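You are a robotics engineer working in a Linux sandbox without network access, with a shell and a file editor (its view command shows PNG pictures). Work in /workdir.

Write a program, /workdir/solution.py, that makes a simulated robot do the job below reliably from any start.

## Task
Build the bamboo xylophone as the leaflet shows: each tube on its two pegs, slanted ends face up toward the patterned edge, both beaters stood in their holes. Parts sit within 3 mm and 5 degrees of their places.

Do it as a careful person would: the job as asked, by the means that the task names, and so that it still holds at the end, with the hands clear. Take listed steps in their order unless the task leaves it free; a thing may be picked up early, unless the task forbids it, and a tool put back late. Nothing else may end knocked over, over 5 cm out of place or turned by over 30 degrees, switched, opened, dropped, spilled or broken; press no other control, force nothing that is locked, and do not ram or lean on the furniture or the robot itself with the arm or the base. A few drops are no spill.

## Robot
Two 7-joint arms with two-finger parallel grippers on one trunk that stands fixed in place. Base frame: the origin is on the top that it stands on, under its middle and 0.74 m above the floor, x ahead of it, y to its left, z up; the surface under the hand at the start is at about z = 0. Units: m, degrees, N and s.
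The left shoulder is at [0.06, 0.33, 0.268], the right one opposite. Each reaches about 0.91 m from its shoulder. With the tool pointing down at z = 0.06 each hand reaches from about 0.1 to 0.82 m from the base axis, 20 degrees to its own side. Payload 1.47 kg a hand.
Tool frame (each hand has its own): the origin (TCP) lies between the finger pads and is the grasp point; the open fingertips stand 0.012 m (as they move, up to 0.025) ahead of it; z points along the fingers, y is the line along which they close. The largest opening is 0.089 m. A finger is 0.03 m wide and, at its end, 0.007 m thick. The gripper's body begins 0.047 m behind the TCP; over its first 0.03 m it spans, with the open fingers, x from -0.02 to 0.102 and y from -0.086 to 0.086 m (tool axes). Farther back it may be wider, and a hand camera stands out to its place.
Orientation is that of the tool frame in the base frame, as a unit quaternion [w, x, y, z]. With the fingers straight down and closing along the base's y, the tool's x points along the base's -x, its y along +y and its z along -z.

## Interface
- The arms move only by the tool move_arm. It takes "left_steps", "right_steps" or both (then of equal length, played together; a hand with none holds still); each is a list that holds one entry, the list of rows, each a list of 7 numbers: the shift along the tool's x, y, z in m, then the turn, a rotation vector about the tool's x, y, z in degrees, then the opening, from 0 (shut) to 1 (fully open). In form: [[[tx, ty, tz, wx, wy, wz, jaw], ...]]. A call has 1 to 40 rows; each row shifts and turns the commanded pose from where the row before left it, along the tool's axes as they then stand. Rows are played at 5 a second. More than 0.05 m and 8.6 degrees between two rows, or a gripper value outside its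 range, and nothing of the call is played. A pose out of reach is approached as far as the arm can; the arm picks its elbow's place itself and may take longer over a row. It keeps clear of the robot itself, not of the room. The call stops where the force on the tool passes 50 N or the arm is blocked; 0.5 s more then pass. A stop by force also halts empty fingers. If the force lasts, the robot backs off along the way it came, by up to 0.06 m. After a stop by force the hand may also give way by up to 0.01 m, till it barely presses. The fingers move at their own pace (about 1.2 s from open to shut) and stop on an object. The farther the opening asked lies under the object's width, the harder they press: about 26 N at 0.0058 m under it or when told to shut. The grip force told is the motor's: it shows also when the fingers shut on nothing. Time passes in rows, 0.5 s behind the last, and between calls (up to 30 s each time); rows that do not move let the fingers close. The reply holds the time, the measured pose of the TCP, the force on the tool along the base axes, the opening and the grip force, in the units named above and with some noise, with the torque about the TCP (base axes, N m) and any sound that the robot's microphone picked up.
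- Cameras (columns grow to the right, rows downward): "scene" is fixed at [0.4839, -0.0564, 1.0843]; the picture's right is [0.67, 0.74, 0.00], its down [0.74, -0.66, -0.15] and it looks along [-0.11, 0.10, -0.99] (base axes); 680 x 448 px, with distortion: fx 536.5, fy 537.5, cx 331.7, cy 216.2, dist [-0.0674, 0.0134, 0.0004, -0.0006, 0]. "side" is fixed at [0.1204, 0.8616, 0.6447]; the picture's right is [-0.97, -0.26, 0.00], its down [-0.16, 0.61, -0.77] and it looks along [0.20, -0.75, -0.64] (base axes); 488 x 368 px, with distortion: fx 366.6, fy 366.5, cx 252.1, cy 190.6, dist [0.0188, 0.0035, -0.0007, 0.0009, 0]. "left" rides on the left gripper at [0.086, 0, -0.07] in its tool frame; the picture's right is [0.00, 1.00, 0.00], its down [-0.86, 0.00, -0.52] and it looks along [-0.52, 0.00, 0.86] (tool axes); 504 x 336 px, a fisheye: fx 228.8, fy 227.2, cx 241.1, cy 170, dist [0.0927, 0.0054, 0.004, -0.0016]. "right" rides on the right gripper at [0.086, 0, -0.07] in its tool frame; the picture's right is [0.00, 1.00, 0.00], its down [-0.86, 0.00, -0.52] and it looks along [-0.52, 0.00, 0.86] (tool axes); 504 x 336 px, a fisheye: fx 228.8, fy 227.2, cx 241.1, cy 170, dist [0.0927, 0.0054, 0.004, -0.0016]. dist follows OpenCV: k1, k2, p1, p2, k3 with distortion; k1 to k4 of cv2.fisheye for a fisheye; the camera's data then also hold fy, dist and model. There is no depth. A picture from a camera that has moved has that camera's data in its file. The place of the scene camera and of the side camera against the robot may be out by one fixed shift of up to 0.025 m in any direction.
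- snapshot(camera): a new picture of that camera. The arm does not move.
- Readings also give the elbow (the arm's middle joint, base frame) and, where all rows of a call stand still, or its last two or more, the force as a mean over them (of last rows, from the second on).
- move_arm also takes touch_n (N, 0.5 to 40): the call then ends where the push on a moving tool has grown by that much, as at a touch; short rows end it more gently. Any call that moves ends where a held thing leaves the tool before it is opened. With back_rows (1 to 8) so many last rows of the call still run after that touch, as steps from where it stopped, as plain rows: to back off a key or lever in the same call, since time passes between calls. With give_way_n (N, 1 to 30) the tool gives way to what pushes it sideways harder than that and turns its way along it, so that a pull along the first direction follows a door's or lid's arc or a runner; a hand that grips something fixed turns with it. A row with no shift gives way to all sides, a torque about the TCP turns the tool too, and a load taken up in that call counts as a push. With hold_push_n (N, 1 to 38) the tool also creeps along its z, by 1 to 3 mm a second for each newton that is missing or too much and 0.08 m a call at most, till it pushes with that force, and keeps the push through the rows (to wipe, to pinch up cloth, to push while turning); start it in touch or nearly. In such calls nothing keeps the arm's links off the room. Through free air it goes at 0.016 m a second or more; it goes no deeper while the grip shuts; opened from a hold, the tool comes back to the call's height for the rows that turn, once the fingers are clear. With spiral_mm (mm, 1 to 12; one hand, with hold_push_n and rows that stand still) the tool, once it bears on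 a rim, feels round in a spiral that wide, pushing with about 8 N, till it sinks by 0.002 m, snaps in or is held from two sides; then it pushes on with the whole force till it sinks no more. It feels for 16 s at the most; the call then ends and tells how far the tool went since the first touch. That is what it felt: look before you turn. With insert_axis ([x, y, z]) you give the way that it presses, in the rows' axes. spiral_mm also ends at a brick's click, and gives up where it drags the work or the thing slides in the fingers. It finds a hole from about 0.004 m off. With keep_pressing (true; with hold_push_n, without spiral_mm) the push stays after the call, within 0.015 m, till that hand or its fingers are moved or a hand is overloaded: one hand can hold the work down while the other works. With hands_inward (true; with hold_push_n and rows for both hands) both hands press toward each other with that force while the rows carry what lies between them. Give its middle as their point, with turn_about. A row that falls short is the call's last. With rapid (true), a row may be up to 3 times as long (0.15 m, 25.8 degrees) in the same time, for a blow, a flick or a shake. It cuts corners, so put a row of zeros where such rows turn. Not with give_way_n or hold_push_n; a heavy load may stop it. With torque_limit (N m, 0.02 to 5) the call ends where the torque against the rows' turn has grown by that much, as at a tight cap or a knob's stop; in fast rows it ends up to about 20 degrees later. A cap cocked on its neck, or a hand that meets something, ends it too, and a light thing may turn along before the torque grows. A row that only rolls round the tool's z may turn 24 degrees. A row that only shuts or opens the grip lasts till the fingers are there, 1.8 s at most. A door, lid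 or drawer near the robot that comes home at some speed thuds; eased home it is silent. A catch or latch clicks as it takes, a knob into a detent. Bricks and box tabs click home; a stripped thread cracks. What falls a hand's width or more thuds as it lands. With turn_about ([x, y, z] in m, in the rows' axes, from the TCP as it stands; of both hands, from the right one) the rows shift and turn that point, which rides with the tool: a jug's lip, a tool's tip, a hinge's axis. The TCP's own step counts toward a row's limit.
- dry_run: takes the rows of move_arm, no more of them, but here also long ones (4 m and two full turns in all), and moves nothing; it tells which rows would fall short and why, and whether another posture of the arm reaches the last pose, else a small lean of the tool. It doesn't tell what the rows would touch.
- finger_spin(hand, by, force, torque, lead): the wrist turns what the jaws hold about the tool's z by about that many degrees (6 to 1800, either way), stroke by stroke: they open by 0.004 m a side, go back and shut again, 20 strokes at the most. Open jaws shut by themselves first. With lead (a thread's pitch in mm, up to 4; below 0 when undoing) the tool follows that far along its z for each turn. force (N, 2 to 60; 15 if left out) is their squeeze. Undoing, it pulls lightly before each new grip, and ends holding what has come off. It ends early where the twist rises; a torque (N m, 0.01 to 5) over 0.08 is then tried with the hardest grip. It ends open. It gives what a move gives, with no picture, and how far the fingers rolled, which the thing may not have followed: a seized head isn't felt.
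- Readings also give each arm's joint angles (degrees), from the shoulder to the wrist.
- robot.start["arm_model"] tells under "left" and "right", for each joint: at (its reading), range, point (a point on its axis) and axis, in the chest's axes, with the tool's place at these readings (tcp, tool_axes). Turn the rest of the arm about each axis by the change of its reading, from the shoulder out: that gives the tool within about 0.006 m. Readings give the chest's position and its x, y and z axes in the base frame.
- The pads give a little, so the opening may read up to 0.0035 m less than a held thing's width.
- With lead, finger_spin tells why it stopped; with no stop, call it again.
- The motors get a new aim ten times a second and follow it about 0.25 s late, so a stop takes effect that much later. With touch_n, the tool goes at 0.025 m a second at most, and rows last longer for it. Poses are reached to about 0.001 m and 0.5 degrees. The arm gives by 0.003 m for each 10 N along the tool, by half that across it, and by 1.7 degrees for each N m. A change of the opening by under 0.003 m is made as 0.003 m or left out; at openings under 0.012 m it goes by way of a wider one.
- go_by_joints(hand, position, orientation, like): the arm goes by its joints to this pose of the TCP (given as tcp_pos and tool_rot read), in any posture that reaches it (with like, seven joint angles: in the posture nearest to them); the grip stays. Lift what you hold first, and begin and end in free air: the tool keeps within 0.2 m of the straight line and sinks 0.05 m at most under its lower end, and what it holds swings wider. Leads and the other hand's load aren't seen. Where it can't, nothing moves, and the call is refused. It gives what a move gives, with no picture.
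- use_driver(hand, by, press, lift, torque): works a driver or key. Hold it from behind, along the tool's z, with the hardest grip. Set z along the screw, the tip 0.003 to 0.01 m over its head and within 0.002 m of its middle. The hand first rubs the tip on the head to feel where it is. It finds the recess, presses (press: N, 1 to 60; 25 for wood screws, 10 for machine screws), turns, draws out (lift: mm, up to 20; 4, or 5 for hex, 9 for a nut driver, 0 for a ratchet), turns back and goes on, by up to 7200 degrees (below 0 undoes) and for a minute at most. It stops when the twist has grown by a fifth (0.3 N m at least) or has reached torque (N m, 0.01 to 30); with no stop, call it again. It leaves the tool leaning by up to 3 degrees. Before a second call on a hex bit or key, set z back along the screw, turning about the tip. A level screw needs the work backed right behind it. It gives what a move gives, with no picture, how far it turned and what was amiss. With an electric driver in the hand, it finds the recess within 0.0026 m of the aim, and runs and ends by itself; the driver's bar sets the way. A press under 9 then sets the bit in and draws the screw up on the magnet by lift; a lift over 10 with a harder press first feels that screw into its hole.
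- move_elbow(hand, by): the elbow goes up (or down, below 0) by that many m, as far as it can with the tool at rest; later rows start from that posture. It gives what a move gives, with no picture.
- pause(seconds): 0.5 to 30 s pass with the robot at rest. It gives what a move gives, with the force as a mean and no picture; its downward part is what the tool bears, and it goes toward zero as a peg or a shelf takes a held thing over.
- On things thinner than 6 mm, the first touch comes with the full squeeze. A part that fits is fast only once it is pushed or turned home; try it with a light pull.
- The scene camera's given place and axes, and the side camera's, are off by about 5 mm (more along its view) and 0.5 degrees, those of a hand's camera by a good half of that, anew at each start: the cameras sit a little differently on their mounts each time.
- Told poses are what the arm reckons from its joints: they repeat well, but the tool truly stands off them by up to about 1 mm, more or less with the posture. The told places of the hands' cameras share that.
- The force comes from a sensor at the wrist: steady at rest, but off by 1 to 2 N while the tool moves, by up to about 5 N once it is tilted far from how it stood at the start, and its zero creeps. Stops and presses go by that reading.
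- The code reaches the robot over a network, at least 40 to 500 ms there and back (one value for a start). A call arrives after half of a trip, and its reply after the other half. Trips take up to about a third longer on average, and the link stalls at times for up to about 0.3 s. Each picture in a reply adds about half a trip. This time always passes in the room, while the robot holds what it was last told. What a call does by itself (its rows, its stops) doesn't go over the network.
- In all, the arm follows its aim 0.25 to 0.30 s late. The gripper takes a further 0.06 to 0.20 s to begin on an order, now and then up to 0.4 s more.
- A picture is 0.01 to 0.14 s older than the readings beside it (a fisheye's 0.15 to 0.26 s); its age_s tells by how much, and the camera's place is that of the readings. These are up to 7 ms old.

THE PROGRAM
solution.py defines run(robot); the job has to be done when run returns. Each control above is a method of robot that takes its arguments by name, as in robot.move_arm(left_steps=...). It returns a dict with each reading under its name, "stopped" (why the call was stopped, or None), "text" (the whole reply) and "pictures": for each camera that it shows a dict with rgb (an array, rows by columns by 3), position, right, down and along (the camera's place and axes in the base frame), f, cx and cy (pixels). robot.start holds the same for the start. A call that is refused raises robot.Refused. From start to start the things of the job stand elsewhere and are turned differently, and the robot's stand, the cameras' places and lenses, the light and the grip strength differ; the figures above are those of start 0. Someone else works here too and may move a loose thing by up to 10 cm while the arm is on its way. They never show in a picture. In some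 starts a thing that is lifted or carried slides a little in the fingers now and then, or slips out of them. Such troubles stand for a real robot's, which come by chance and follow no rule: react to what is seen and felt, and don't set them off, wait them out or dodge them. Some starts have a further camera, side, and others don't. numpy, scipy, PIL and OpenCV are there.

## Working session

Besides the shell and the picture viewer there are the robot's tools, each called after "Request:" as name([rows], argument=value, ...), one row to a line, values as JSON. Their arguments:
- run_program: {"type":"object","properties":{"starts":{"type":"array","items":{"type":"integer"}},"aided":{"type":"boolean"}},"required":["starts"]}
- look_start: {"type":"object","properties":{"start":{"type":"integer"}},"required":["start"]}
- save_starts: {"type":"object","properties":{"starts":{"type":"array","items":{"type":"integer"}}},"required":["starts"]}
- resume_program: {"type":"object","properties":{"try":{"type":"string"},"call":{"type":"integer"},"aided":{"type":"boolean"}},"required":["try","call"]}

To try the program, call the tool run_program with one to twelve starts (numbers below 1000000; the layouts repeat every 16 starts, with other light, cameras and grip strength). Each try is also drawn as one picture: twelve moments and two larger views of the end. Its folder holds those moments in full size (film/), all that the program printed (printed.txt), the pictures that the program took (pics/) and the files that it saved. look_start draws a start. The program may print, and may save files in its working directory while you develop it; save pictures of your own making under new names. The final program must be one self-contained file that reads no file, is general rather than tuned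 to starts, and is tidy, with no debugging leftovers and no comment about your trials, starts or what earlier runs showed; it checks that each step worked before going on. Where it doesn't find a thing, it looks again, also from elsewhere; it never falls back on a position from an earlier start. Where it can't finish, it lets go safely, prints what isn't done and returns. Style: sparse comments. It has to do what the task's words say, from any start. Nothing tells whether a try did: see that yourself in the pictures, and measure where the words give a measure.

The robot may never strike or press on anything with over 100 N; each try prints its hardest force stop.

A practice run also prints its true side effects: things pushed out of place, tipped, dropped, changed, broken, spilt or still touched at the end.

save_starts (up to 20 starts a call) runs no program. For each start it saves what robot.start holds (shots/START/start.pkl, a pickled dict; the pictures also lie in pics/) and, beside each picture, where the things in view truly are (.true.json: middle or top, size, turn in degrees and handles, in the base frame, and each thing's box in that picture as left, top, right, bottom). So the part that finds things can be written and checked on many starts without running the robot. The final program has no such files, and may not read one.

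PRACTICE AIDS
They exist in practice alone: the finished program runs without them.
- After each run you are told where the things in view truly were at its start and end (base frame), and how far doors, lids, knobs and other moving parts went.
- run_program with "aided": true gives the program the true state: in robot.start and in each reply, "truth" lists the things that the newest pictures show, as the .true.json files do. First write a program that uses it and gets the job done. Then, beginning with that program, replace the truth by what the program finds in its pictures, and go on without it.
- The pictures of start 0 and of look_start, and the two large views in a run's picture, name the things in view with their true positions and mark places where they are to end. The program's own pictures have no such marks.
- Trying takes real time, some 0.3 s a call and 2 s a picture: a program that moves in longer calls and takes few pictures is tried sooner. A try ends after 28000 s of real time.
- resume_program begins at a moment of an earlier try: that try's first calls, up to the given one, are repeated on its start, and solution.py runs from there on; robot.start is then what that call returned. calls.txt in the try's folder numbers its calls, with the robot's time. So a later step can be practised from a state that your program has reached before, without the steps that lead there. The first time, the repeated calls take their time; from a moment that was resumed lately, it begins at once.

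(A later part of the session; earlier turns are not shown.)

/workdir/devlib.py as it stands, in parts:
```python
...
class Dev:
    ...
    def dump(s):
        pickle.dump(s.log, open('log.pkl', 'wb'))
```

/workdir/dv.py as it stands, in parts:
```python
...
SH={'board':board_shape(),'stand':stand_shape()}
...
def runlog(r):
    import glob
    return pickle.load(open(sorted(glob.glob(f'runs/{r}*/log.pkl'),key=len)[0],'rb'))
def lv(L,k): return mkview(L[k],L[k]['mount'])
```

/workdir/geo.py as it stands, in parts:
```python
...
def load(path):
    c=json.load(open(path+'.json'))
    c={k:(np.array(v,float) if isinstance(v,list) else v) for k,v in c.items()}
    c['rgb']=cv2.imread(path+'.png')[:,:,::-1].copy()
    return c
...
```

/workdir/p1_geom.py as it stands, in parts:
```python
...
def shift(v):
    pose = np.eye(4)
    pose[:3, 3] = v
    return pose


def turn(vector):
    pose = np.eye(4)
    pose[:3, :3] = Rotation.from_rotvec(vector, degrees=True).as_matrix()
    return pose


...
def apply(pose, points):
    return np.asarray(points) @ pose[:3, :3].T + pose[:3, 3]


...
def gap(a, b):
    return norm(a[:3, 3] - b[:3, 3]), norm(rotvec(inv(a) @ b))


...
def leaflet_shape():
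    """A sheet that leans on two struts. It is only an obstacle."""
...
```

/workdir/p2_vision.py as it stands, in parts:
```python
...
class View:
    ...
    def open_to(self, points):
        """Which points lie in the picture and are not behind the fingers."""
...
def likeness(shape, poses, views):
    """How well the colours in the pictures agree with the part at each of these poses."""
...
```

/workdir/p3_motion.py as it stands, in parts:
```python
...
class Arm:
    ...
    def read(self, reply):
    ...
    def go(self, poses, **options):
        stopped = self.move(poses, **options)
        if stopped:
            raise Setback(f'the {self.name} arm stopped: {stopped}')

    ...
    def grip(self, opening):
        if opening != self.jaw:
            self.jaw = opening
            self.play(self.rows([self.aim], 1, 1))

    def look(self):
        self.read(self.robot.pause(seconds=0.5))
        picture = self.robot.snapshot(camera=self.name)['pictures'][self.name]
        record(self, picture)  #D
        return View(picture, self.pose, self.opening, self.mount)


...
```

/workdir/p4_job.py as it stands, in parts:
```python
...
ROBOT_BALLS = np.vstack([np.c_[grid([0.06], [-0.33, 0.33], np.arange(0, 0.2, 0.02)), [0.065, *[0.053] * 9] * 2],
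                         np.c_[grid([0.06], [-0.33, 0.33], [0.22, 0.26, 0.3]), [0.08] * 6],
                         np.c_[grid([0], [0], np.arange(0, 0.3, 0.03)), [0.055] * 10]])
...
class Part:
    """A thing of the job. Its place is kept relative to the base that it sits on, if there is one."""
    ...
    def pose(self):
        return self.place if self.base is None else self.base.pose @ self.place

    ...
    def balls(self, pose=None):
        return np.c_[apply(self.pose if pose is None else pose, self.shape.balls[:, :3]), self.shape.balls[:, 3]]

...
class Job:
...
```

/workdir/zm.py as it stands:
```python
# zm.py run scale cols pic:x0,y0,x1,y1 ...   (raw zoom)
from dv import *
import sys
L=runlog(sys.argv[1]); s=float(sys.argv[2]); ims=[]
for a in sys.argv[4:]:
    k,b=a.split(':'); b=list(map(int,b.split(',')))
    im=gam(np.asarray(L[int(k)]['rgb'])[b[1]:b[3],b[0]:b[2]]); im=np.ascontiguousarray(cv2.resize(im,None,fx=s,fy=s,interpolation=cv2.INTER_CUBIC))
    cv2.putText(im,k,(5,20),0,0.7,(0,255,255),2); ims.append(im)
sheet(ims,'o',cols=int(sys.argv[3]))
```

```bash
cd /workdir && grep -A40 "== beater 1" runs/009_start1/dev.txt | grep -v "^  File\|^    " | cut -c1-200 | head -24; echo ----; grep -A18 "== beater 1" runs/009_start3/dev.txt | cut -c1-200; echo ----; grep -A8 "== purple" runs/009_start7/dev.txt | cut -c1-200; tail -12 runs/009_start7/calls.txt; echo; grep -A5 "== green" runs/009_start9/dev.txt | cut -c1-200; echo; for s in 1 3 7 9; do grep "down\|==" runs/009_start$s/dev.txt | cut -c1-70 | awk '/==/{printf "\n%s %s:", $2,$3} /down/{printf " %s", $0}' | sed 's/stopped.*//; s/  */ /g'; done
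```

```text
== beater 1 548.2 506.1
   options 62 512
   plan True right [ -0.    0.  132.2 135.    0.  180. ] 0.01 [ 33.02 -17.76  -0.61 111.7   -0.19  86.06 -11.  ] [ 41.57  17.7    7.18 105.79  -2.52  56.74  -7.4 ] height 0.21
   [pic 97 t=557]   [pic 98 t=560]   refit beater 1 [ 1.02  3.02 -0.2  -0.   -0.47  0.37] [0.25 0.89 0.  ]
   [pic 99 t=562]   refit beater 1 [ 0.36 -0.28 -0.22 -0.    0.64 -0.73] [0.28 0.89 0.  ]
   at pick [ 0.04  0.26  0.08  0.01  0.12 -0.12] [ 0.1 -0.3  0.3]
   gripped 0.0156 [-0.2  0.   0.3] [-0.1   0.26  0.18  0.01  0.12 -0.12]
   [pic 100 t=569]   held [-0.06 -0.03 -0.89  0.01  1.13  0.73] [0.36 0.8  0.5 ] 0.0156
   [pic 101 t=574]   held [ 0.21 -0.18 -0.3   0.02 -1.43 -1.82] [0.69 0.8  0.62] 0.0156
   refit board [ 0.86  0.34  0.01  0.15  0.01 -0.01] [0.61 0.91 0.  ]
   align [ 2.57 -3.61 28.45  0.03 -1.19 -1.86]
   [pic 102 t=576]   held [ 0.25 -0.09 -0.19  0.    0.11  0.04] [0.75 0.8  0.62] 0.0156
   refit board [-0.33 -0.32  0.07 -0.15  0.01  0.  ] [0.57 0.9  0.  ]
   align [ 0.12  0.37 19.7   0.02  0.13  0.22]
   down 0.0 0.0 [-0.15  0.46 10.9 ] [-0.1  0.2  0. ] stopped in row 8 (right hand): the force on the tool changed by as much as was a
   [pic 103 t=580]   held [ 0.05 -0.15 -0.24  0.   -0.57 -0.28] [0.76 0.8  0.62] 0.0156
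   refit board [ 0.47  0.29 -0.    0.23  0.    0.  ] [0.6  0.62 0.  ]
   align [ 0.72 -0.13 10.75 -0.05 -0.48 -0.16]
   down 0.0 0.0 [ 0.05 -0.06 -1.25] [-0.1  0.   0.2] None
   [pic 104 t=585]   held [ 0.1   0.02 -0.16  0.04 -2.18 -2.15] [0.82 0.8  0.62] 0.0156
   refit board [-0.33 -0.18  0.05 -0.18  0.01  0.  ] [0.64 0.52 0.  ]
   align [ 4.52 -4.13 -1.13  0.   -2.2  -1.97]
   [pic 105 t=590]   refit board [ 0.12  0.42  0.76  0.04 -0.02  0.  ] [0.81 0.47 0.84]
   refit beater 1 [-0.89  1.75 -1.28  0.03 -1.9  -2.  ] [0.91 0.89 0.62]
----
== beater 1 211.4 540.6
   options 62 512
   plan True left [ -0.    0.  132.2 135.    0.  180. ] 0.06 [ 55.3   13.62  -0.97  76.56   0.23  89.82 101.  ] [ 48.24  -4.61  -9.27 133.65  -0.84  51.   113.86] height 0.17
   [pic 98 t=550]   [pic 99 t=554]   refit beater 1 [-0.    4.15 -0.27  0.    0.01 -0.15] [0.29 0.89 0.  ]
   [pic 100 t=556]   refit beater 1 [ 0.1   0.1  -0.37 -0.   -0.49  0.28] [0.34 0.89 0.  ]
   at pick [-0.68 -0.57  0.86 -0.03 -0.04  0.06] [0.3 0.1 0.1]
   gripped 0.0155 [0.  0.2 0.1] [-0.75 -0.64  0.56 -0.03 -0.04  0.06]
   [pic 101 t=563]   held [-0.22 -0.56 -0.87  0.01  0.78  1.06] [0.29 0.79 0.5 ] 0.0155
   [pic 102 t=567]   held [ 0.52  0.04 -0.26  0.02 -0.93 -2.35] [0.84 0.79 0.62] 0.0155
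   refit board [ 1.17 -2.08 -0.24 -0.21  0.02  0.01] [0.86 0.46 0.  ]
   align [ 4.33 -5.38 29.12  0.02 -0.86 -2.29]
   [pic 103 t=569]   held [ 0.21  0.01 -0.27 -0.    0.31 -0.03] [0.85 0.8  0.5 ] 0.0155
   refit board [ 0.23  0.27 -0.01  0.11 -0.01 -0.02] [0.79 0.79 0.  ]
   align [ 0.29 -1.32 19.47 -0.03  0.14 -0.34]
   down 0.0 0.0 [ 0.14 -0.31 -1.83] [ 0.3 -0.3  0.4] stopped in row 14 (left hand): the force on the tool changed by as much as was a
   [pic 104 t=574]   held [-0.11 -0.41 -0.29  0.02 -1.92 -0.92] [0.75 0.79 0.38] 0.0155
   refit board [ 0.02  0.2  -0.11  0.05  0.01 -0.01] [0.86 0.5  0.  ]
   align [ 4.2  -2.06 -1.87 -0.14 -1.93 -0.89]
   [pic 105 t=578]   refit board [-0.97  0.41  0.07 -0.07 -0.07 -0.01] [0.85 0.56 0.92]
----
== purple tube 310.8 243.6
   options 28 24
   plan True left [ -0.    0.   19.3 180.    0.  180. ] 0.52 [ 75.73  18.8    0.13  69.38  -0.05  91.84 -15.  ] [ 48.08  14.46 -12.12 116.66   3.    47.85 -61.67] height 0.19
   dry run: left hand would fall short: row 2, 3, 4 (row 2: the arm would meet the other arm; short by 0.183 m and 0.0 degrees; no clear posture reaches the last pose from here; it does with the tool 
   plan True left [  0.   -0.   19.3  -0.    0.  180. ] 0.61 [ 97.34  20.79 -29.56  69.2   10.08  92.5  159.  ] [ 73.56  18.03 -39.34 116.36  14.04  48.97 110.52] height 0.19
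   dry run: left hand would fall short: row 2, 3, 4 (row 2: the arm would meet the other arm; short by 0.121 m and 0.0 degrees; no clear posture reaches the last pose from here; it does with the tool 
   plan True left [ -0.   -2.8  19.9 180.    0.  172. ] 1.53 [ 68.95  21.68   3.63  65.12   6.27  95.78 -18.  ] [ 42.42  19.27  -8.27 108.04   6.78  58.72 -65.39] height 0.19
   [pic 40 t=336]   [pic 41 t=340]   refit purple tube [ 0.26 -1.24 -0.67  0.13 -0.04 -1.25] [0.91 0.91 0.57]
   [pic 42 t=343]   refit purple tube [ 0.08  0.35 -0.3  -0.04 -0.09 -0.02] [0.91 0.91 0.69]
195 340.7 s snapshot
196 341.9 s move_arm
197 343.2 s pause
198 343.5 s snapshot
199 346.1 s move_arm
200 347.7 s move_arm
201 349.5 s move_arm
202 350.6 s move_arm
203 351.9 s pause
204 352.2 s snapshot
205 352.7 s dry_run
206 354.5 s move_arm

== green tube 464.6 516.1
   options 16 16
   plan True left [  0.   -0.   19.3  -0.    0.  180. ] 0.2 [ 72.04   3.99   6.8   88.91  -0.49  87.22 -11.  ] [ 45.73  15.51  -6.31 110.21   2.18  54.37 -52.15] height 0.15
   dry run: left hand would fall short: row 2, 3, 4 (row 2: the arm would meet the other arm; short by 0.175 m and 0.0 degrees; another posture of the arm reaches the last pose)
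   plan True left [ -0.    0.   19.3 180.    0.  180. ] 0.4 [106.17   4.51 -29.28  88.9    2.19  87.26 167.  ] [ 75.5   19.42 -39.11 109.86  14.79  55.72 119.05] height 0.15
   [pic 65 t=530]   [pic 66 t=535]   refit green tube [ 0.    1.07 -0.04 -0.72  0.01 -0.  ] [0.23 0.   0.  ]


trestle 1: down 0.0 0.0 [ 1.11 0.93 15.41] [0.2 0. 0.6] 
trestle 2: down 0.0 0.0 [-0.28 -0.03 1.49] [ 0.2 -0.4 0.4] 
pink tube: down 0.0 0.0 [0.76 0.54 1.17] [-0.2 -0.2 1.3] 
purple tube: down 0.0 0.0 [ 0.81 -0.24 0.96] [0.1 0.1 1.1] 
blue tube: down 0.0 0.0 [0.23 0.49 0.27] [ 0.2 -0.5 0.5] 
teal tube: down 0.0 0.0 [ 1.11 -0.35 0.42] [-0.1 -0.2 0.5] 
green tube: down 0.0 0.0 [-0.01 -0.51 0.34] [-0.4 -0.3 0.6] 
yellow tube: down 0.0 0.0 [-0.12 0.08 0.48] [-0.1 -0.3 0.4] 
orange tube: down 0.0 0.0 [ 0.51 -0.53 0.06] [0. 0. 0.3] 
red tube: down 0.0 0.0 [-0.36 0.12 0.53] [ 0. -0.5 0.3] 
beater 1: down 0.0 0.0 [-0.15 0.46 10.9 ] [-0.1 0.2 0. ] 
beater 2:
trestle 1: down 0.0 0.0 [0.27 0.76 0.03] [0.1 0.3 0.4] 
trestle 2: down 0.0 0.0 [0.25 0.15 0.44] [0.4 0.5 0.5] 
pink tube: down 0.0 0.0 [ 0.04 -0.27 0.17] [0.1 0. 1. ] 
purple tube: down 0.0 0.0 [ 0.13 0.18 -0.13] [-0.2 0. 0.7] 
blue tube: down 0.0 0.0 [0.84 0.29 0.2 ] [-0.1 -0.4 0.8] 
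teal tube: down 0.0 0.0 [0.04 0.16 0.04] [-0.2 -0.1 0.8] 
green tube: down 0.0 0.0 [-0.07 -0.02 -0.25] [0.3 0.3 0.6] 
yellow tube: down 0.0 0.0 [-0. -0.14 -0.08] [-0.2 0.3 0.6] 
orange tube: down 0.0 0.0 [-0.26 0.24 -0.34] [0.2 0.1 0.3] 
red tube: down 0.0 0.0 [ 0.11 -0.09 15.63] [ 0.1 0.2 -0.2] 
beater 1: down 0.0 0.0 [ 0.14 -0.31 -1.83] [ 0.3 -0.3 0.4] 
beater 2: down 0.0 0.0 [-0.65 -0.86 -1.81] [ 0.4 -0.2 -0.2] None
trestle 1: down 0.0 0.0 [0.18 0.19 0.89] [ 0. -0.1 0. ] 
trestle 2: down 0.0 0.0 [ 0.54 -0.28 1.04] [-0.2 -0.4 0. ] 
pink tube: down 0.0 0.0 [ 1.22 0.23 -0.23] [-0.4 -0.3 1.3] 
purple tube:
trestle 1: down 0.0 0.0 [ 0.04 -0.08 0.24] [-0.7 0.2 0. ] 
trestle 2: down 0.0 0.0 [-0.05 0.21 0.46] [-0.5 -0.3 -0.8] 
pink tube: down 0.0 0.0 [ 0.03 0.75 19.2 ] [0.6 0.2 1.1] 
purple tube: down 0.0 0.0 [-0.64 -0.92 0.01] [-0.9 -0.2 -0.3] 
blue tube: down 0.0 0.0 [-0.24 0.05 -0.11] [ 0. -0.4 0. ] 
teal tube: down 0.0 0.0 [ 0.09 -0.27 0.21] [0.1 0.3 1.2] 
green tube:
```

```bash
cd /workdir && cat > sm.py <<'E'
# sm.py RUNPREFIX : one line per part
import sys,glob,re
for pre in sys.argv[1:]:
  for d in sorted(glob.glob(f'runs/{pre}*/dev.txt')):
    out=[d.split('/')[1]]
    for l in open(d):
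        l=re.sub(r'\s*\[pic [^\]]*\]','',l.rstrip()); s=l.strip()
        if l.startswith('=='): out.append('| '+l.split()[1][:3]+(l.split()[2] if l.split()[2] in '12' else ''))
        elif s.startswith('plan'):
            n=re.findall(r'-?[\d.]+',s); out.append(s.split()[2][0]+('*' if 'False' in s else '')+(f'p{float(n[4]):.0f}' if abs(float(n[4]))>1 else ''))
        elif s.startswith('down'): out.append('%.0f'%float(re.findall(r'-?[\d.]+',s)[4]))
        elif s.startswith('dry run'): out.append('x')
        elif s.startswith('refused'): out.append('R')
        elif s and not l.startswith(' ') and not re.match(r'^(leaflet|board|stand|refit|held|groups|mount)',s) and 'Traceback' not in s: out.append('<'+s[-70:]+'>')
    print(' '.join(out))
E
python3 sm.py 009; python3 -c "
import json
for t in json.load(open('shots/1/pics/000_scene.true.json')) if 1 else 0:
    print(t) if 'beater' in str(t) else 0" 2>&1 | cut -c1-400 | head -5; cat truth.py
```

```text
009_start1 | tre1 r 15 1 | tre2 r 1 | pin l 1 | pur l x l x lp-15 x lp15 1 | blu r 0 | tea l 0 | gre l 0 | yel r 0 | ora lp15 0 | red r x r 1 | bea1 r 11 -1 | bea2 r <<run_path>.Setback: the beater 2 is not where it was>
009_start3 | tre1 r 0 | tre2 r 0 | pin l 0 | pur l -0 | blu l 0 | tea l 0 | gre l -0 | yel l -0 | ora lp15 -0 | red l 16 19 -0 | bea1 l -2 | bea2 l -2
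009_start7 | tre1 r 1 | tre2 l 1 | pin r x r x rp-15 x rp15 x rp-15 x rp-30 -0 | pur l x l x l <e held thing left the tool; the commanded pose is now the measured one>
009_start9 | tre1 r 0 | tre2 r 0 | pin l 19 -0 | pur l x lp15 x rp30 0 | blu r -0 | tea rp-15 x rp15 x rp-15 x rp15 x rp30 x rp-30 x lp30 0 | gre l x l <<run_path>.Setback: the green tube is not where it was>
import json,glob,pickle
def things(s):
    d={}
    for f in sorted(glob.glob(f'shots/{s}/pics/*.true.json')):
        for t in json.load(open(f))['things']:
            d[(t['name'],tuple(t['centre']))]=t
    return list(d.values())
if __name__=='__main__':
  for s in range(16):
    st=pickle.load(open(f'shots/{s}/start.pkl','rb'))
    print('== ',s,st['left_tcp_pos'],st['right_tcp_pos'],list(st['pictures']), st['pictures']['scene']['position'], st['chest position'])
    for t in sorted(things(s),key=lambda t:t['name']):
        if 'tube' in t['name']: continue
        print('   ',t['name'],t['centre'],t['size'],t['yaw'],t['tilt'])
```

View /workdir/runs/009_start7/film.png

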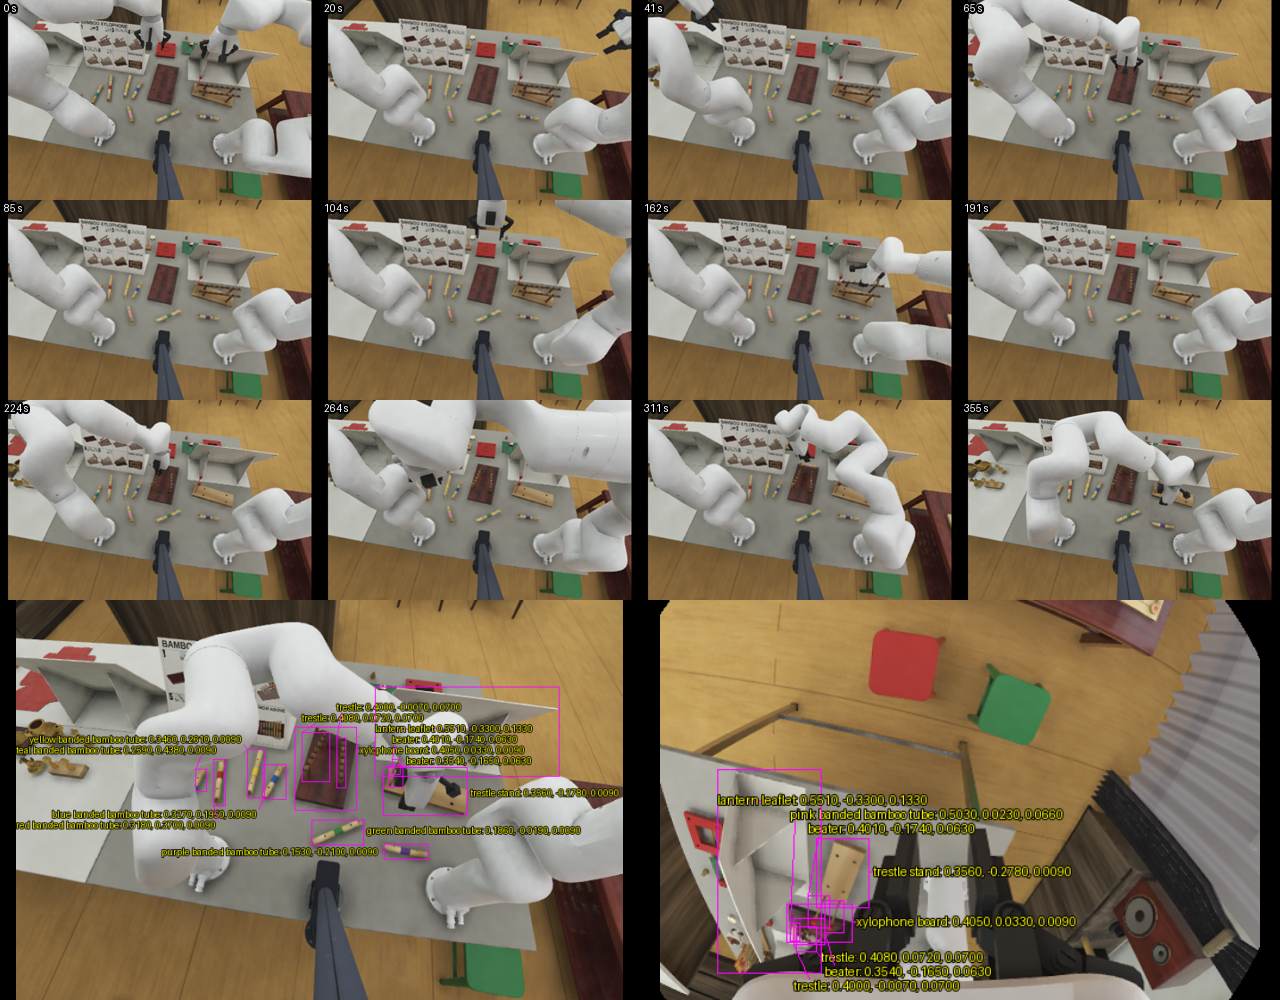

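```bash
cd /workdir && cat > p5_dev.py <<'E'


import pickle, traceback, time, base64
np.set_printoptions(precision=2, suppress=True, linewidth=170)
LOG, MOVES, JOB, STATES = [], [], [], {}
RESUME = globals().get('RESUME')
def show(pose):
    return np.r_[pose[:3, 3] * 1000, Rotation.from_matrix(pose[:3, :3]).as_euler('ZYX', degrees=True)]
def everything(j):
    return [j.board, j.stand] + j.parts
def record(arm, picture):
    p = dict(picture); p.update(name=arm.name, pose={arm.name: (arm.pose[:3, 3], arm.pose[:3, :3])}, width={arm.name: arm.opening}, mount=arm.mount)
    j = JOB[0]
    p['parts'] = {t.name: t.pose for t in everything(j)}; p['holding'] = j.holding; p['aim'] = arm.aim
    p['bases'] = {t.name: t.base and t.base.name for t in everything(j)}
    print('   [pic %d c%d t=%.0f]' % (len(LOG), arm.robot.count, arm.reply['t']), end='')
    LOG.append(p)
def state(j):
    return dict(parts={t.name: (t.place, t.base and t.base.name) for t in everything(j)}, holding=j.holding,
                arms=[(a.mount, a.aim, a.jaw, a.parked) for a in j.arms])
class Counting:
    def __init__(self, robot):
        self.robot, self.count, self.start, self.Refused = robot, RESUME['call'] if RESUME else 0, robot.start, robot.Refused
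    def __getattr__(self, name):
        def call(**kw):
            if JOB and hasattr(JOB[0], 'holding'): STATES[self.count] = state(JOB[0])
            self.count += 1
            return getattr(self.robot, name)(**kw)
        return call
_run, _init = run, Job.__init__
def _new(self, robot):
    JOB.append(self)
    if RESUME:
        robot.start = dict(robot.pause(seconds=0.5)); robot.start['pictures'] = {n: dict(position=[0, 0, 0], right=[1, 0, 0], along=[0, 0, 1]) for n in ('left', 'right')}
    _init(self, robot)
    if RESUME:
        names = {t.name: t for t in everything(self)}
        for n, (place, base) in RESUME['parts'].items(): names[n].place, names[n].base = place, names.get(base)
        for a, (a.mount, aim, a.jaw, a.parked) in zip(self.arms, RESUME['arms']): a.aim = aim if gap(aim, a.pose)[0] < 0.002 else a.pose
        self.fixed, self.holding = RESUME['fixed'], RESUME['holding']
        self.get_to_know = (lambda: TEST(self)) if 'TEST' in globals() else (lambda: self.recover(next(p for p in self.parts if p.base is not self.board)))
Job.__init__ = _new
def run(robot):
    import io, contextlib
    out = io.StringIO(); t0 = time.process_time(); robot = Counting(robot)
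    with contextlib.redirect_stdout(out):
        try:
            _run(robot)
        except SystemExit:
            pass
        except Exception:
            traceback.print_exc(file=out)
    STATES[robot.count] = state(JOB[0]); STATES['fixed'] = JOB[0].fixed
    open('dev.txt', 'w').write(out.getvalue())
    pickle.dump(LOG, open('log.pkl', 'wb')); pickle.dump(MOVES, open('moves.pkl', 'wb')); pickle.dump(STATES, open('states.pkl', 'wb'))
    lines = [l[:150] for l in out.getvalue().splitlines() if not l.startswith((' ', '=='))]
    print('\n'.join(lines[-8:])); print('cpu', round(time.process_time() - t0), 'pics', len(LOG))
E
cat > rs.py <<'E'
# rs.py RUN CALL [test.py]: dev solution.py that resumes with the job's state at that call
import sys,pickle,base64,os,numpy as np
run,call=sys.argv[1],int(sys.argv[2]); d=f'runs/{run}'
if os.path.exists(d+'/states.pkl'):
    S=pickle.load(open(d+'/states.pkl','rb')); st=dict(S[call],fixed=S['fixed'],call=call)
else:
    st=pickle.load(open(d+'/made.pkl','rb')); st['call']=call
src=''.join(open(f).read() for f in ('p1_geom.py','p2_vision.py','p3_motion.py','p4_job.py'))
src+="\n\nimport pickle, base64\nRESUME = pickle.loads(base64.b64decode('%s'))\n"%base64.b64encode(pickle.dumps(st)).decode()
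if len(sys.argv)>3: src+=open(sys.argv[3]).read()
open('solution.py','w').write(src+open('p5_dev.py').read())
E
cat > mkstate.py <<'E'
import sys,re
exec(open('solution.py').read())
run=sys.argv[1]; L=pickle.load(open(f'runs/{run}/log.pkl','rb')); P=L[-1]['parts']
lf=[list(map(float,re.findall(r'-?[\d.]+',l.split('leaflet')[1]))) for l in open(f'runs/{run}/dev.txt') if 'leaflet' in l]
fixed=np.vstack([ROBOT_BALLS]+[Part('l',leaflet_shape()).balls(shift([v[1]/1000,v[2]/1000,0])@turn(Z*v[4])) for v in lf if v[0]>0.6])
parts={}
for n,p in P.items():
    b=None
    if n not in('board','stand'):
        if (abs(apply(inv(P['board']),p[:3,3])[:2])<(0.14,0.07)).all() and ('tube' not in n or p[2,3]>0.06): b='board'
        elif 'tube' not in n: b='stand'
    parts[n]=(p if b is None else inv(P[b])@p,b)
M={l['name']:l['mount'] for l in L}
pickle.dump(dict(parts=parts,holding=None,fixed=fixed,arms=[(M[n],np.eye(4),0.03 if n!=L[-1]['name'] else 0,n!=L[-1]['name']) for n in('right','left')]),open(f'runs/{run}/made.pkl','wb'))
print({n:b for n,(p,b) in parts.items()})
E
./mk.sh; python3 mkstate.py 009_start7; python3 mkstate.py 009_start9
cat > t4.py <<'E'
def TEST(job):
    arm = job.arms[1]
    arm.grip(0.05)
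    for k in range(3):
        arm.look()
    arm.go([shift([-0.03, 0.05, 0.0]) @ arm.aim]); arm.look()
    arm.robot.pause(seconds=10); arm.look()
    arm.robot.snapshot(camera='scene')
    raise SystemExit
E
python3 rs.py 009_start7 206 t4.py; head -3 runs/009_start7/calls.txt; python3 - <<'E'
import pickle,numpy as np
np.set_printoptions(precision=3,suppress=True)
M=pickle.load(open('/workdir/runs/009_start7/moves.pkl','rb'))
m=M[-1]; print(m[1][:3,3],m[2][:3,3],m[3][:3,3])
E
```

```text
{'trestle 1': 'board', 'trestle 2': 'board', 'pink tube': 'board', 'purple tube': None, 'blue tube': None, 'teal tube': None, 'green tube': None, 'yellow tube': None, 'orange tube': None, 'red tube': None, 'beater 1': 'stand', 'beater 2': 'stand', 'board': None, 'stand': None}
{'trestle 1': 'board', 'trestle 2': 'board', 'pink tube': 'board', 'purple tube': 'board', 'blue tube': 'board', 'teal tube': 'board', 'green tube': None, 'yellow tube': None, 'orange tube': None, 'red tube': None, 'beater 1': 'stand', 'beater 2': 'stand', 'board': None, 'stand': None}
1 0.2 s dry_run
2 2.1 s move_arm
3 2.5 s dry_run
[ 0.213 -0.241  0.063] [0.478 0.025 0.13 ] [ 0.263 -0.191  0.087]
```

Request:
resume_program(try="009_start7", call=206)

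```text
start 7: the program ran to its end; ended at 379 s after 15 calls; force stops 0; side effects: none; picture: runs/010_start7/film.png
truly, at the start (base frame, m): xylophone board middle [0.405, 0.033, 0.009], turned 174.0 degrees; trestle middle [0.33, -0.287, 0.07], turned -101.0 degrees; beater middle [0.354, -0.165, 0.063], turned -101.0 degrees; trestle middle [0.377, -0.296, 0.07], turned -101.0 degrees; beater middle [0.401, -0.174, 0.063], turned -101.0 degrees; pink banded bamboo tube middle [0.16, 0.2, 0.009], turned -63.0 degrees; purple banded bamboo tube middle [0.205, -0.241, 0.009], turned 180.0 degrees; blue banded bamboo tube middle [0.327, 0.195, 0.009], turned 75.0 degrees; teal banded bamboo tube middle [0.259, 0.438, 0.009], turned -97.0 degrees; green banded bamboo tube middle [0.186, -0.019, 0.009], turned 32.0 degrees; yellow banded bamboo tube middle [0.346, 0.261, 0.009], turned -89.0 degrees; orange banded bamboo tube middle [0.165, 0.532, 0.009], turned 100.0 degrees; red banded bamboo tube middle [0.318, 0.37, 0.009], turned -79.0 degrees; lantern leaflet middle [0.551, -0.33, 0.133], turned 90.0 degrees; trestle stand middle [0.356, -0.278, 0.009], turned -101.0 degrees; xylophone leaflet middle [0.558, 0.381, 0.133], turned -93.0 degrees
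truly, at the end (base frame, m): xylophone board middle [0.405, 0.033, 0.009], turned 174.0 degrees; trestle middle [0.408, 0.072, 0.07], turned 167.0 degrees; beater middle [0.354, -0.165, 0.063], turned -101.0 degrees; trestle middle [0.4, -0.007, 0.07], turned -179.0 degrees; beater middle [0.401, -0.174, 0.063], turned -101.0 degrees; pink banded bamboo tube middle [0.503, 0.023, 0.066], turned 174.0 degrees; purple banded bamboo tube middle [0.153, -0.21, 0.009], turned -4.0 degrees; blue banded bamboo tube middle [0.327, 0.195, 0.009], turned 75.0 degrees; teal banded bamboo tube middle [0.259, 0.438, 0.009], turned -97.0 degrees; green banded bamboo tube middle [0.186, -0.019, 0.009], turned 32.0 degrees; yellow banded bamboo tube middle [0.346, 0.261, 0.009], turned -89.0 degrees; orange banded bamboo tube middle [0.165, 0.532, 0.009], turned 100.0 degrees; red banded bamboo tube middle [0.318, 0.37, 0.009], turned -79.0 degrees; trestle stand middle [0.356, -0.278, 0.009], turned -101.0 degrees; lantern leaflet middle [0.551, -0.33, 0.133], turned 90.0 degrees

cpu 0 pics 5
```

```bash
cd /workdir && cat runs/010_start7/dev.txt; python3 zm.py 010_start7 2 2 0:0,0,504,336 4:0,0,504,336; ls runs/010_start7/pics
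```

```text
   [pic 0 c210 t=359]   [pic 1 c212 t=361]   [pic 2 c214 t=362]   [pic 3 c217 t=366]   [pic 4 c220 t=378]244_left.json
244_left.png
246_left.json
246_left.png
248_left.json
248_left.png
251_left.json
251_left.png
255_left.json
255_left.png
256_scene.json
256_scene.png
```

View /workdir/v/o.png

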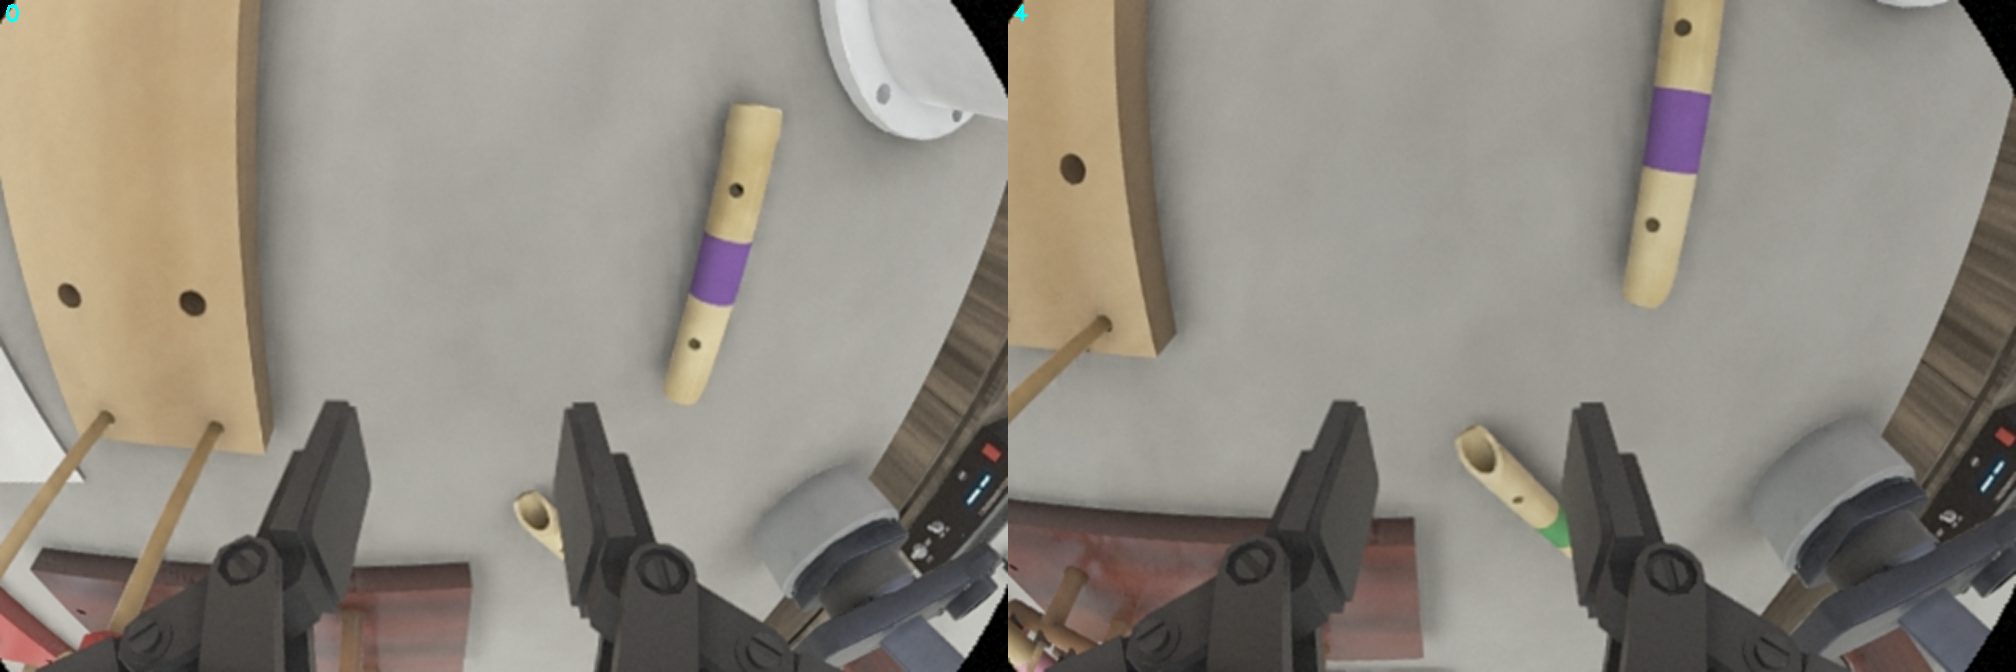

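```bash
cd /workdir && cat > e19.py <<'E'
from dv import *
L=runlog('009_start9'); sh=SH['green tube']; P=L[20]['parts']['green tube']; Q=shift([0,-0.062,0])@P
for k in range(len(L)):
    v=lv(L,k)
    vis=[v.open_to(apply(p,sh.spots[:,:3])).mean() for p in (P,Q)]
    if min(vis)>0.5: print(k,L[k]['name'],[round(float(likeness(sh,p[None],[v])[0]),2) for p in (P,Q)],end='; ')
E
python3 e19.py; grep -o "==.*\|pic [0-9]* t=[0-9]*" runs/009_start9/dev.txt | tr '\n' ' '
```

```text
0 right [0.38, 0.05]; 1 right [0.6, 0.07]; 2 right [0.89, 0.14]; 4 left [0.97, 0.14]; 5 left [0.67, 0.09]; 10 left [0.58, 0.12]; 14 right [0.53, 0.13]; 16 right [0.7, 0.14]; 24 right [0.57, 0.14]; 32 left [0.53, 0.1]; 36 left [0.78, 0.11]; 37 left [0.72, 0.1]; 38 left [0.62, 0.09]; 40 left [0.85, 0.11]; 41 right [0.97, 0.14]; 42 right [0.46, 0.1]; 43 right [0.37, 0.08]; 44 right [0.38, 0.08]; 45 right [0.5, 0.07]; 46 right [0.39, 0.06]; 47 right [0.39, 0.07]; 48 right [0.57, 0.07]; 49 right [0.89, 0.13]; 50 right [0.49, 0.07]; 53 right [0.56, 0.09]; 54 right [0.49, 0.09]; 55 right [0.56, 0.06]; 56 right [0.57, 0.09]; 57 left [0.75, 0.14]; 65 left [0.98, 0.15]; 66 left [0.19, 0.64]; pic 0 t=13 pic 1 t=17 pic 2 t=22 pic 3 t=26 pic 4 t=37 pic 5 t=41 pic 6 t=46 pic 7 t=50 pic 8 t=65 pic 9 t=70 pic 10 t=80 pic 11 t=84 pic 12 t=97 pic 13 t=102 pic 14 t=112 pic 15 t=116 == trestle 1 116.5 91.5 pic 16 t=155 pic 17 t=159 pic 18 t=162 pic 19 t=172 pic 20 t=181 pic 21 t=184 pic 22 t=191 pic 23 t=197 == trestle 2 196.8 91.5 pic 24 t=206 pic 25 t=210 pic 26 t=214 pic 27 t=223 pic 28 t=232 pic 29 t=235 pic 30 t=242 pic 31 t=248 == pink tube 248.3 91.5 pic 32 t=264 pic 33 t=268 pic 34 t=272 pic 35 t=281 pic 36 t=289 pic 37 t=292 pic 38 t=298 pic 39 t=306 pic 40 t=311 == purple tube 256.9 311.4 pic 41 t=334 pic 42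 t=339 pic 43 t=342 pic 44 t=352 pic 45 t=360 pic 46 t=363 pic 47 t=371 pic 48 t=376 == blue tube 376.0 327.6 pic 49 t=386 pic 50 t=391 pic 51 t=394 pic 52 t=404 pic 53 t=412 pic 54 t=415 pic 55 t=423 pic 56 t=429 == teal tube 429.1 327.6 pic 57 t=469 pic 58 t=474 pic 59 t=477 pic 60 t=486 pic 61 t=499 pic 62 t=503 pic 63 t=510 pic 64 t=516 == green tube 464.6 516.1 pic 65 t=530 pic 66 t=535 
```

```bash
cd /workdir && grep -A17 "== trestle 1" runs/009_start1/dev.txt | tail -12 | cut -c1-130; echo; grep -A26 "== red" runs/009_start3/dev.txt | tail -20 | cut -c1-130; echo; grep -A19 "== pink" runs/009_start9/dev.txt | tail -13 | cut -c1-130; grep -A4 "== beater 2" runs/009_start1/dev.txt | cut -c1-130
```

```text
   gripped 0.0112 [ 0.3 -0.3  0.2] [ 0.28 -0.46  0.2  -0.13  0.07 -0.03]
   [pic 19 t=140]   held [-0.64  0.2   1.93  0.22  6.27 -1.08] [0.74 0.43 0.  ] 0.0112
   [pic 20 t=146]   held [ 0.99 -0.08 -1.94  0.55 -0.24  3.27] [0.76 0.39 0.  ] 0.0112
   refit board [ 0.22  0.41  0.35 -0.03  0.02 -0.01] [0.92 0.92 0.  ]
   align [ -1.4  -11.05  25.22   0.74   0.04   3.37]
   off [ 1.28 -1.03 -3.91  0.12 -0.02  0.22] None
   [pic 21 t=149]   held [ 0.54  0.1  -2.7  -0.42  0.01 -2.92] [0.74 0.45 0.  ] 0.0112
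   refit board [ 0.03 -0.09  0.62 -0.01  0.05  0.02] [0.95 0.91 0.  ]
   align [-0.84 -4.82 18.83 -0.54 -0.15 -3.18]
   down 0.0 0.0 [ 1.11  0.93 15.41] [0.2 0.  0.6] stopped in row 4 (right hand): the force on the tool changed by as much as was a
   [pic 22 t=152]   held [ 0.66 -0.26 -2.74 -0.77 -0.1  -1.77] [0.69 0.68 0.  ] 0.0112
   refit board [ 0.   -0.11  0.4  -0.03  0.06  0.01] [0.95 0.91 0.  ]

   gripped 0.0182 [0.2 0.2 0. ] [ 0.94 -0.58 -0.07  0.07 -0.18  0.11]
   [pic 91 t=511]   held [-0.14 -0.09 -0.05 -0.14 -0.12  0.58] [0.96 0.91 0.8 ] 0.0182
   [pic 92 t=519]   held [ 0.   -0.09 -0.   -0.03  0.1  -0.33] [0.91 0.91 0.8 ] 0.0182
   refit board [ 0.13 -0.01  0.21  0.01 -0.07 -0.01] [0.85 0.   0.77]
   align [ 0.68 -0.55 35.64  0.16  0.33 -0.42]
   [pic 93 t=521]   held [ 0.05  0.   -0.05 -0.01 -0.03  0.06] [0.93 0.91 0.8 ] 0.0182
   refit board [-0.16  0.02  0.43 -0.03 -0.04 -0.03] [0.88 0.   0.76]
   align [ 0.56 -0.73 26.23  0.18 -0.02  0.12]
   down 0.0 0.0 [ 0.11 -0.09 15.63] [ 0.1  0.2 -0.2] stopped in row 8 (left hand): the force on the tool changed by as much as was
   [pic 94 t=525]   held [-0.    0.02  0.01  0.01 -0.02  0.05] [0.93 0.91 0.8 ] 0.0182
   refit board [-0.25  0.15  0.48  0.01 -0.19  0.01] [0.89 0.   0.86]
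   align [ 0.11 -0.03 15.92 -0.07  0.09  0.16]
   down 0.0 0.0 [ 1.47 -0.1  19.42] [0.3 0.  0.3] stopped in row 6 (left hand): the force on the tool changed by as much as was as
   [pic 95 t=529]   held [-0.03  0.    0.07  0.01  0.   -0.14] [0.89 0.91 0.76] 0.0182
   refit board [ 0.15  0.03  0.41 -0.05 -0.12 -0.01] [0.9  0.   0.78]
   align [ 0.25 -1.85 19.68 -0.01  0.05 -0.39]
   down 0.0013 0.0 [-0.78  0.23 -0.02] [ 0.4 -0.2  0.5] stopped in row 18 (left hand): the force on the tool changed by as much as
   [pic 96 t=536]   held [ 0.02 -0.02 -0.03 -0.01 -0.02  0.  ] [0.91 0.91 0.8 ] 0.0182
   refit board [ 0.15 -0.12  0.58  0.01 -0.11 -0.04] [0.81 0.   0.84]
   align [ 1.22  0.5  -0.2  -0.03 -0.03  0.12]

   [pic 35 t=281]   held [ 0.93 -0.01 -0.64 -0.15 -0.51  0.36] [0.85 0.91 0.85] 0.018
   [pic 36 t=289]   held [-0.26 -0.09  0.17 -0.04  0.17 -0.33] [0.88 0.91 0.76] 0.018
   refit board [ 0.29 -0.16  0.43  0.08 -0.01 -0.01] [0.82 0.81 0.  ]
   align [-1.62 -0.41 34.56 -0.48  0.23 -0.18]
   [pic 37 t=292]   held [-0.07  0.06  0.09 -0.01  0.07  0.25] [0.85 0.91 0.85] 0.018
   refit board [-0.08  0.09  0.58  0.01 -0.01  0.01] [0.81 0.78 0.  ]
   align [-1.15 -0.15 26.6  -0.01  0.28  0.07]
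   down 0.0 0.0 [ 0.03  0.75 19.2 ] [0.6 0.2 1.1] stopped in row 5 (left hand): the force on the tool changed by as much as was as
   [pic 38 t=298]   held [ 0.   -0.05 -0.   -0.   -0.04 -0.18] [0.88 0.91 0.81] 0.018
   refit board [-0.11 -0.23  0.3  -0.   -0.02  0.01] [0.81 0.74 0.  ]
   align [-0.97  0.02 19.49 -0.02  0.24 -0.12]
   down 0.0 0.0 [-0.14 -0.61 -0.11] [0.4 0.5 1.2] stopped in row 18 (left hand): the force on the tool changed by as much as was a
   [pic 39 t=306]   held [-0.04  0.03  0.08  0.09  0.21 -0.13] [0.85 0.91 0.86] 0.018
== beater 2 589.7 506.1
   options 78 256
   plan True right [  0.    0.  132.2  45.    0.  180. ] 0.01 [ 35.93 -25.15   0.59 117.85   0.25  87.3   83.  ] [44.68 23.15  8.7
   [pic 106 t=597]   [pic 107 t=600]   refit beater 2 [ 0.28 -1.1   0.06  0.    0.07  0.15] [0.28 0.19 0.  ]
Traceback (most recent call last):
```

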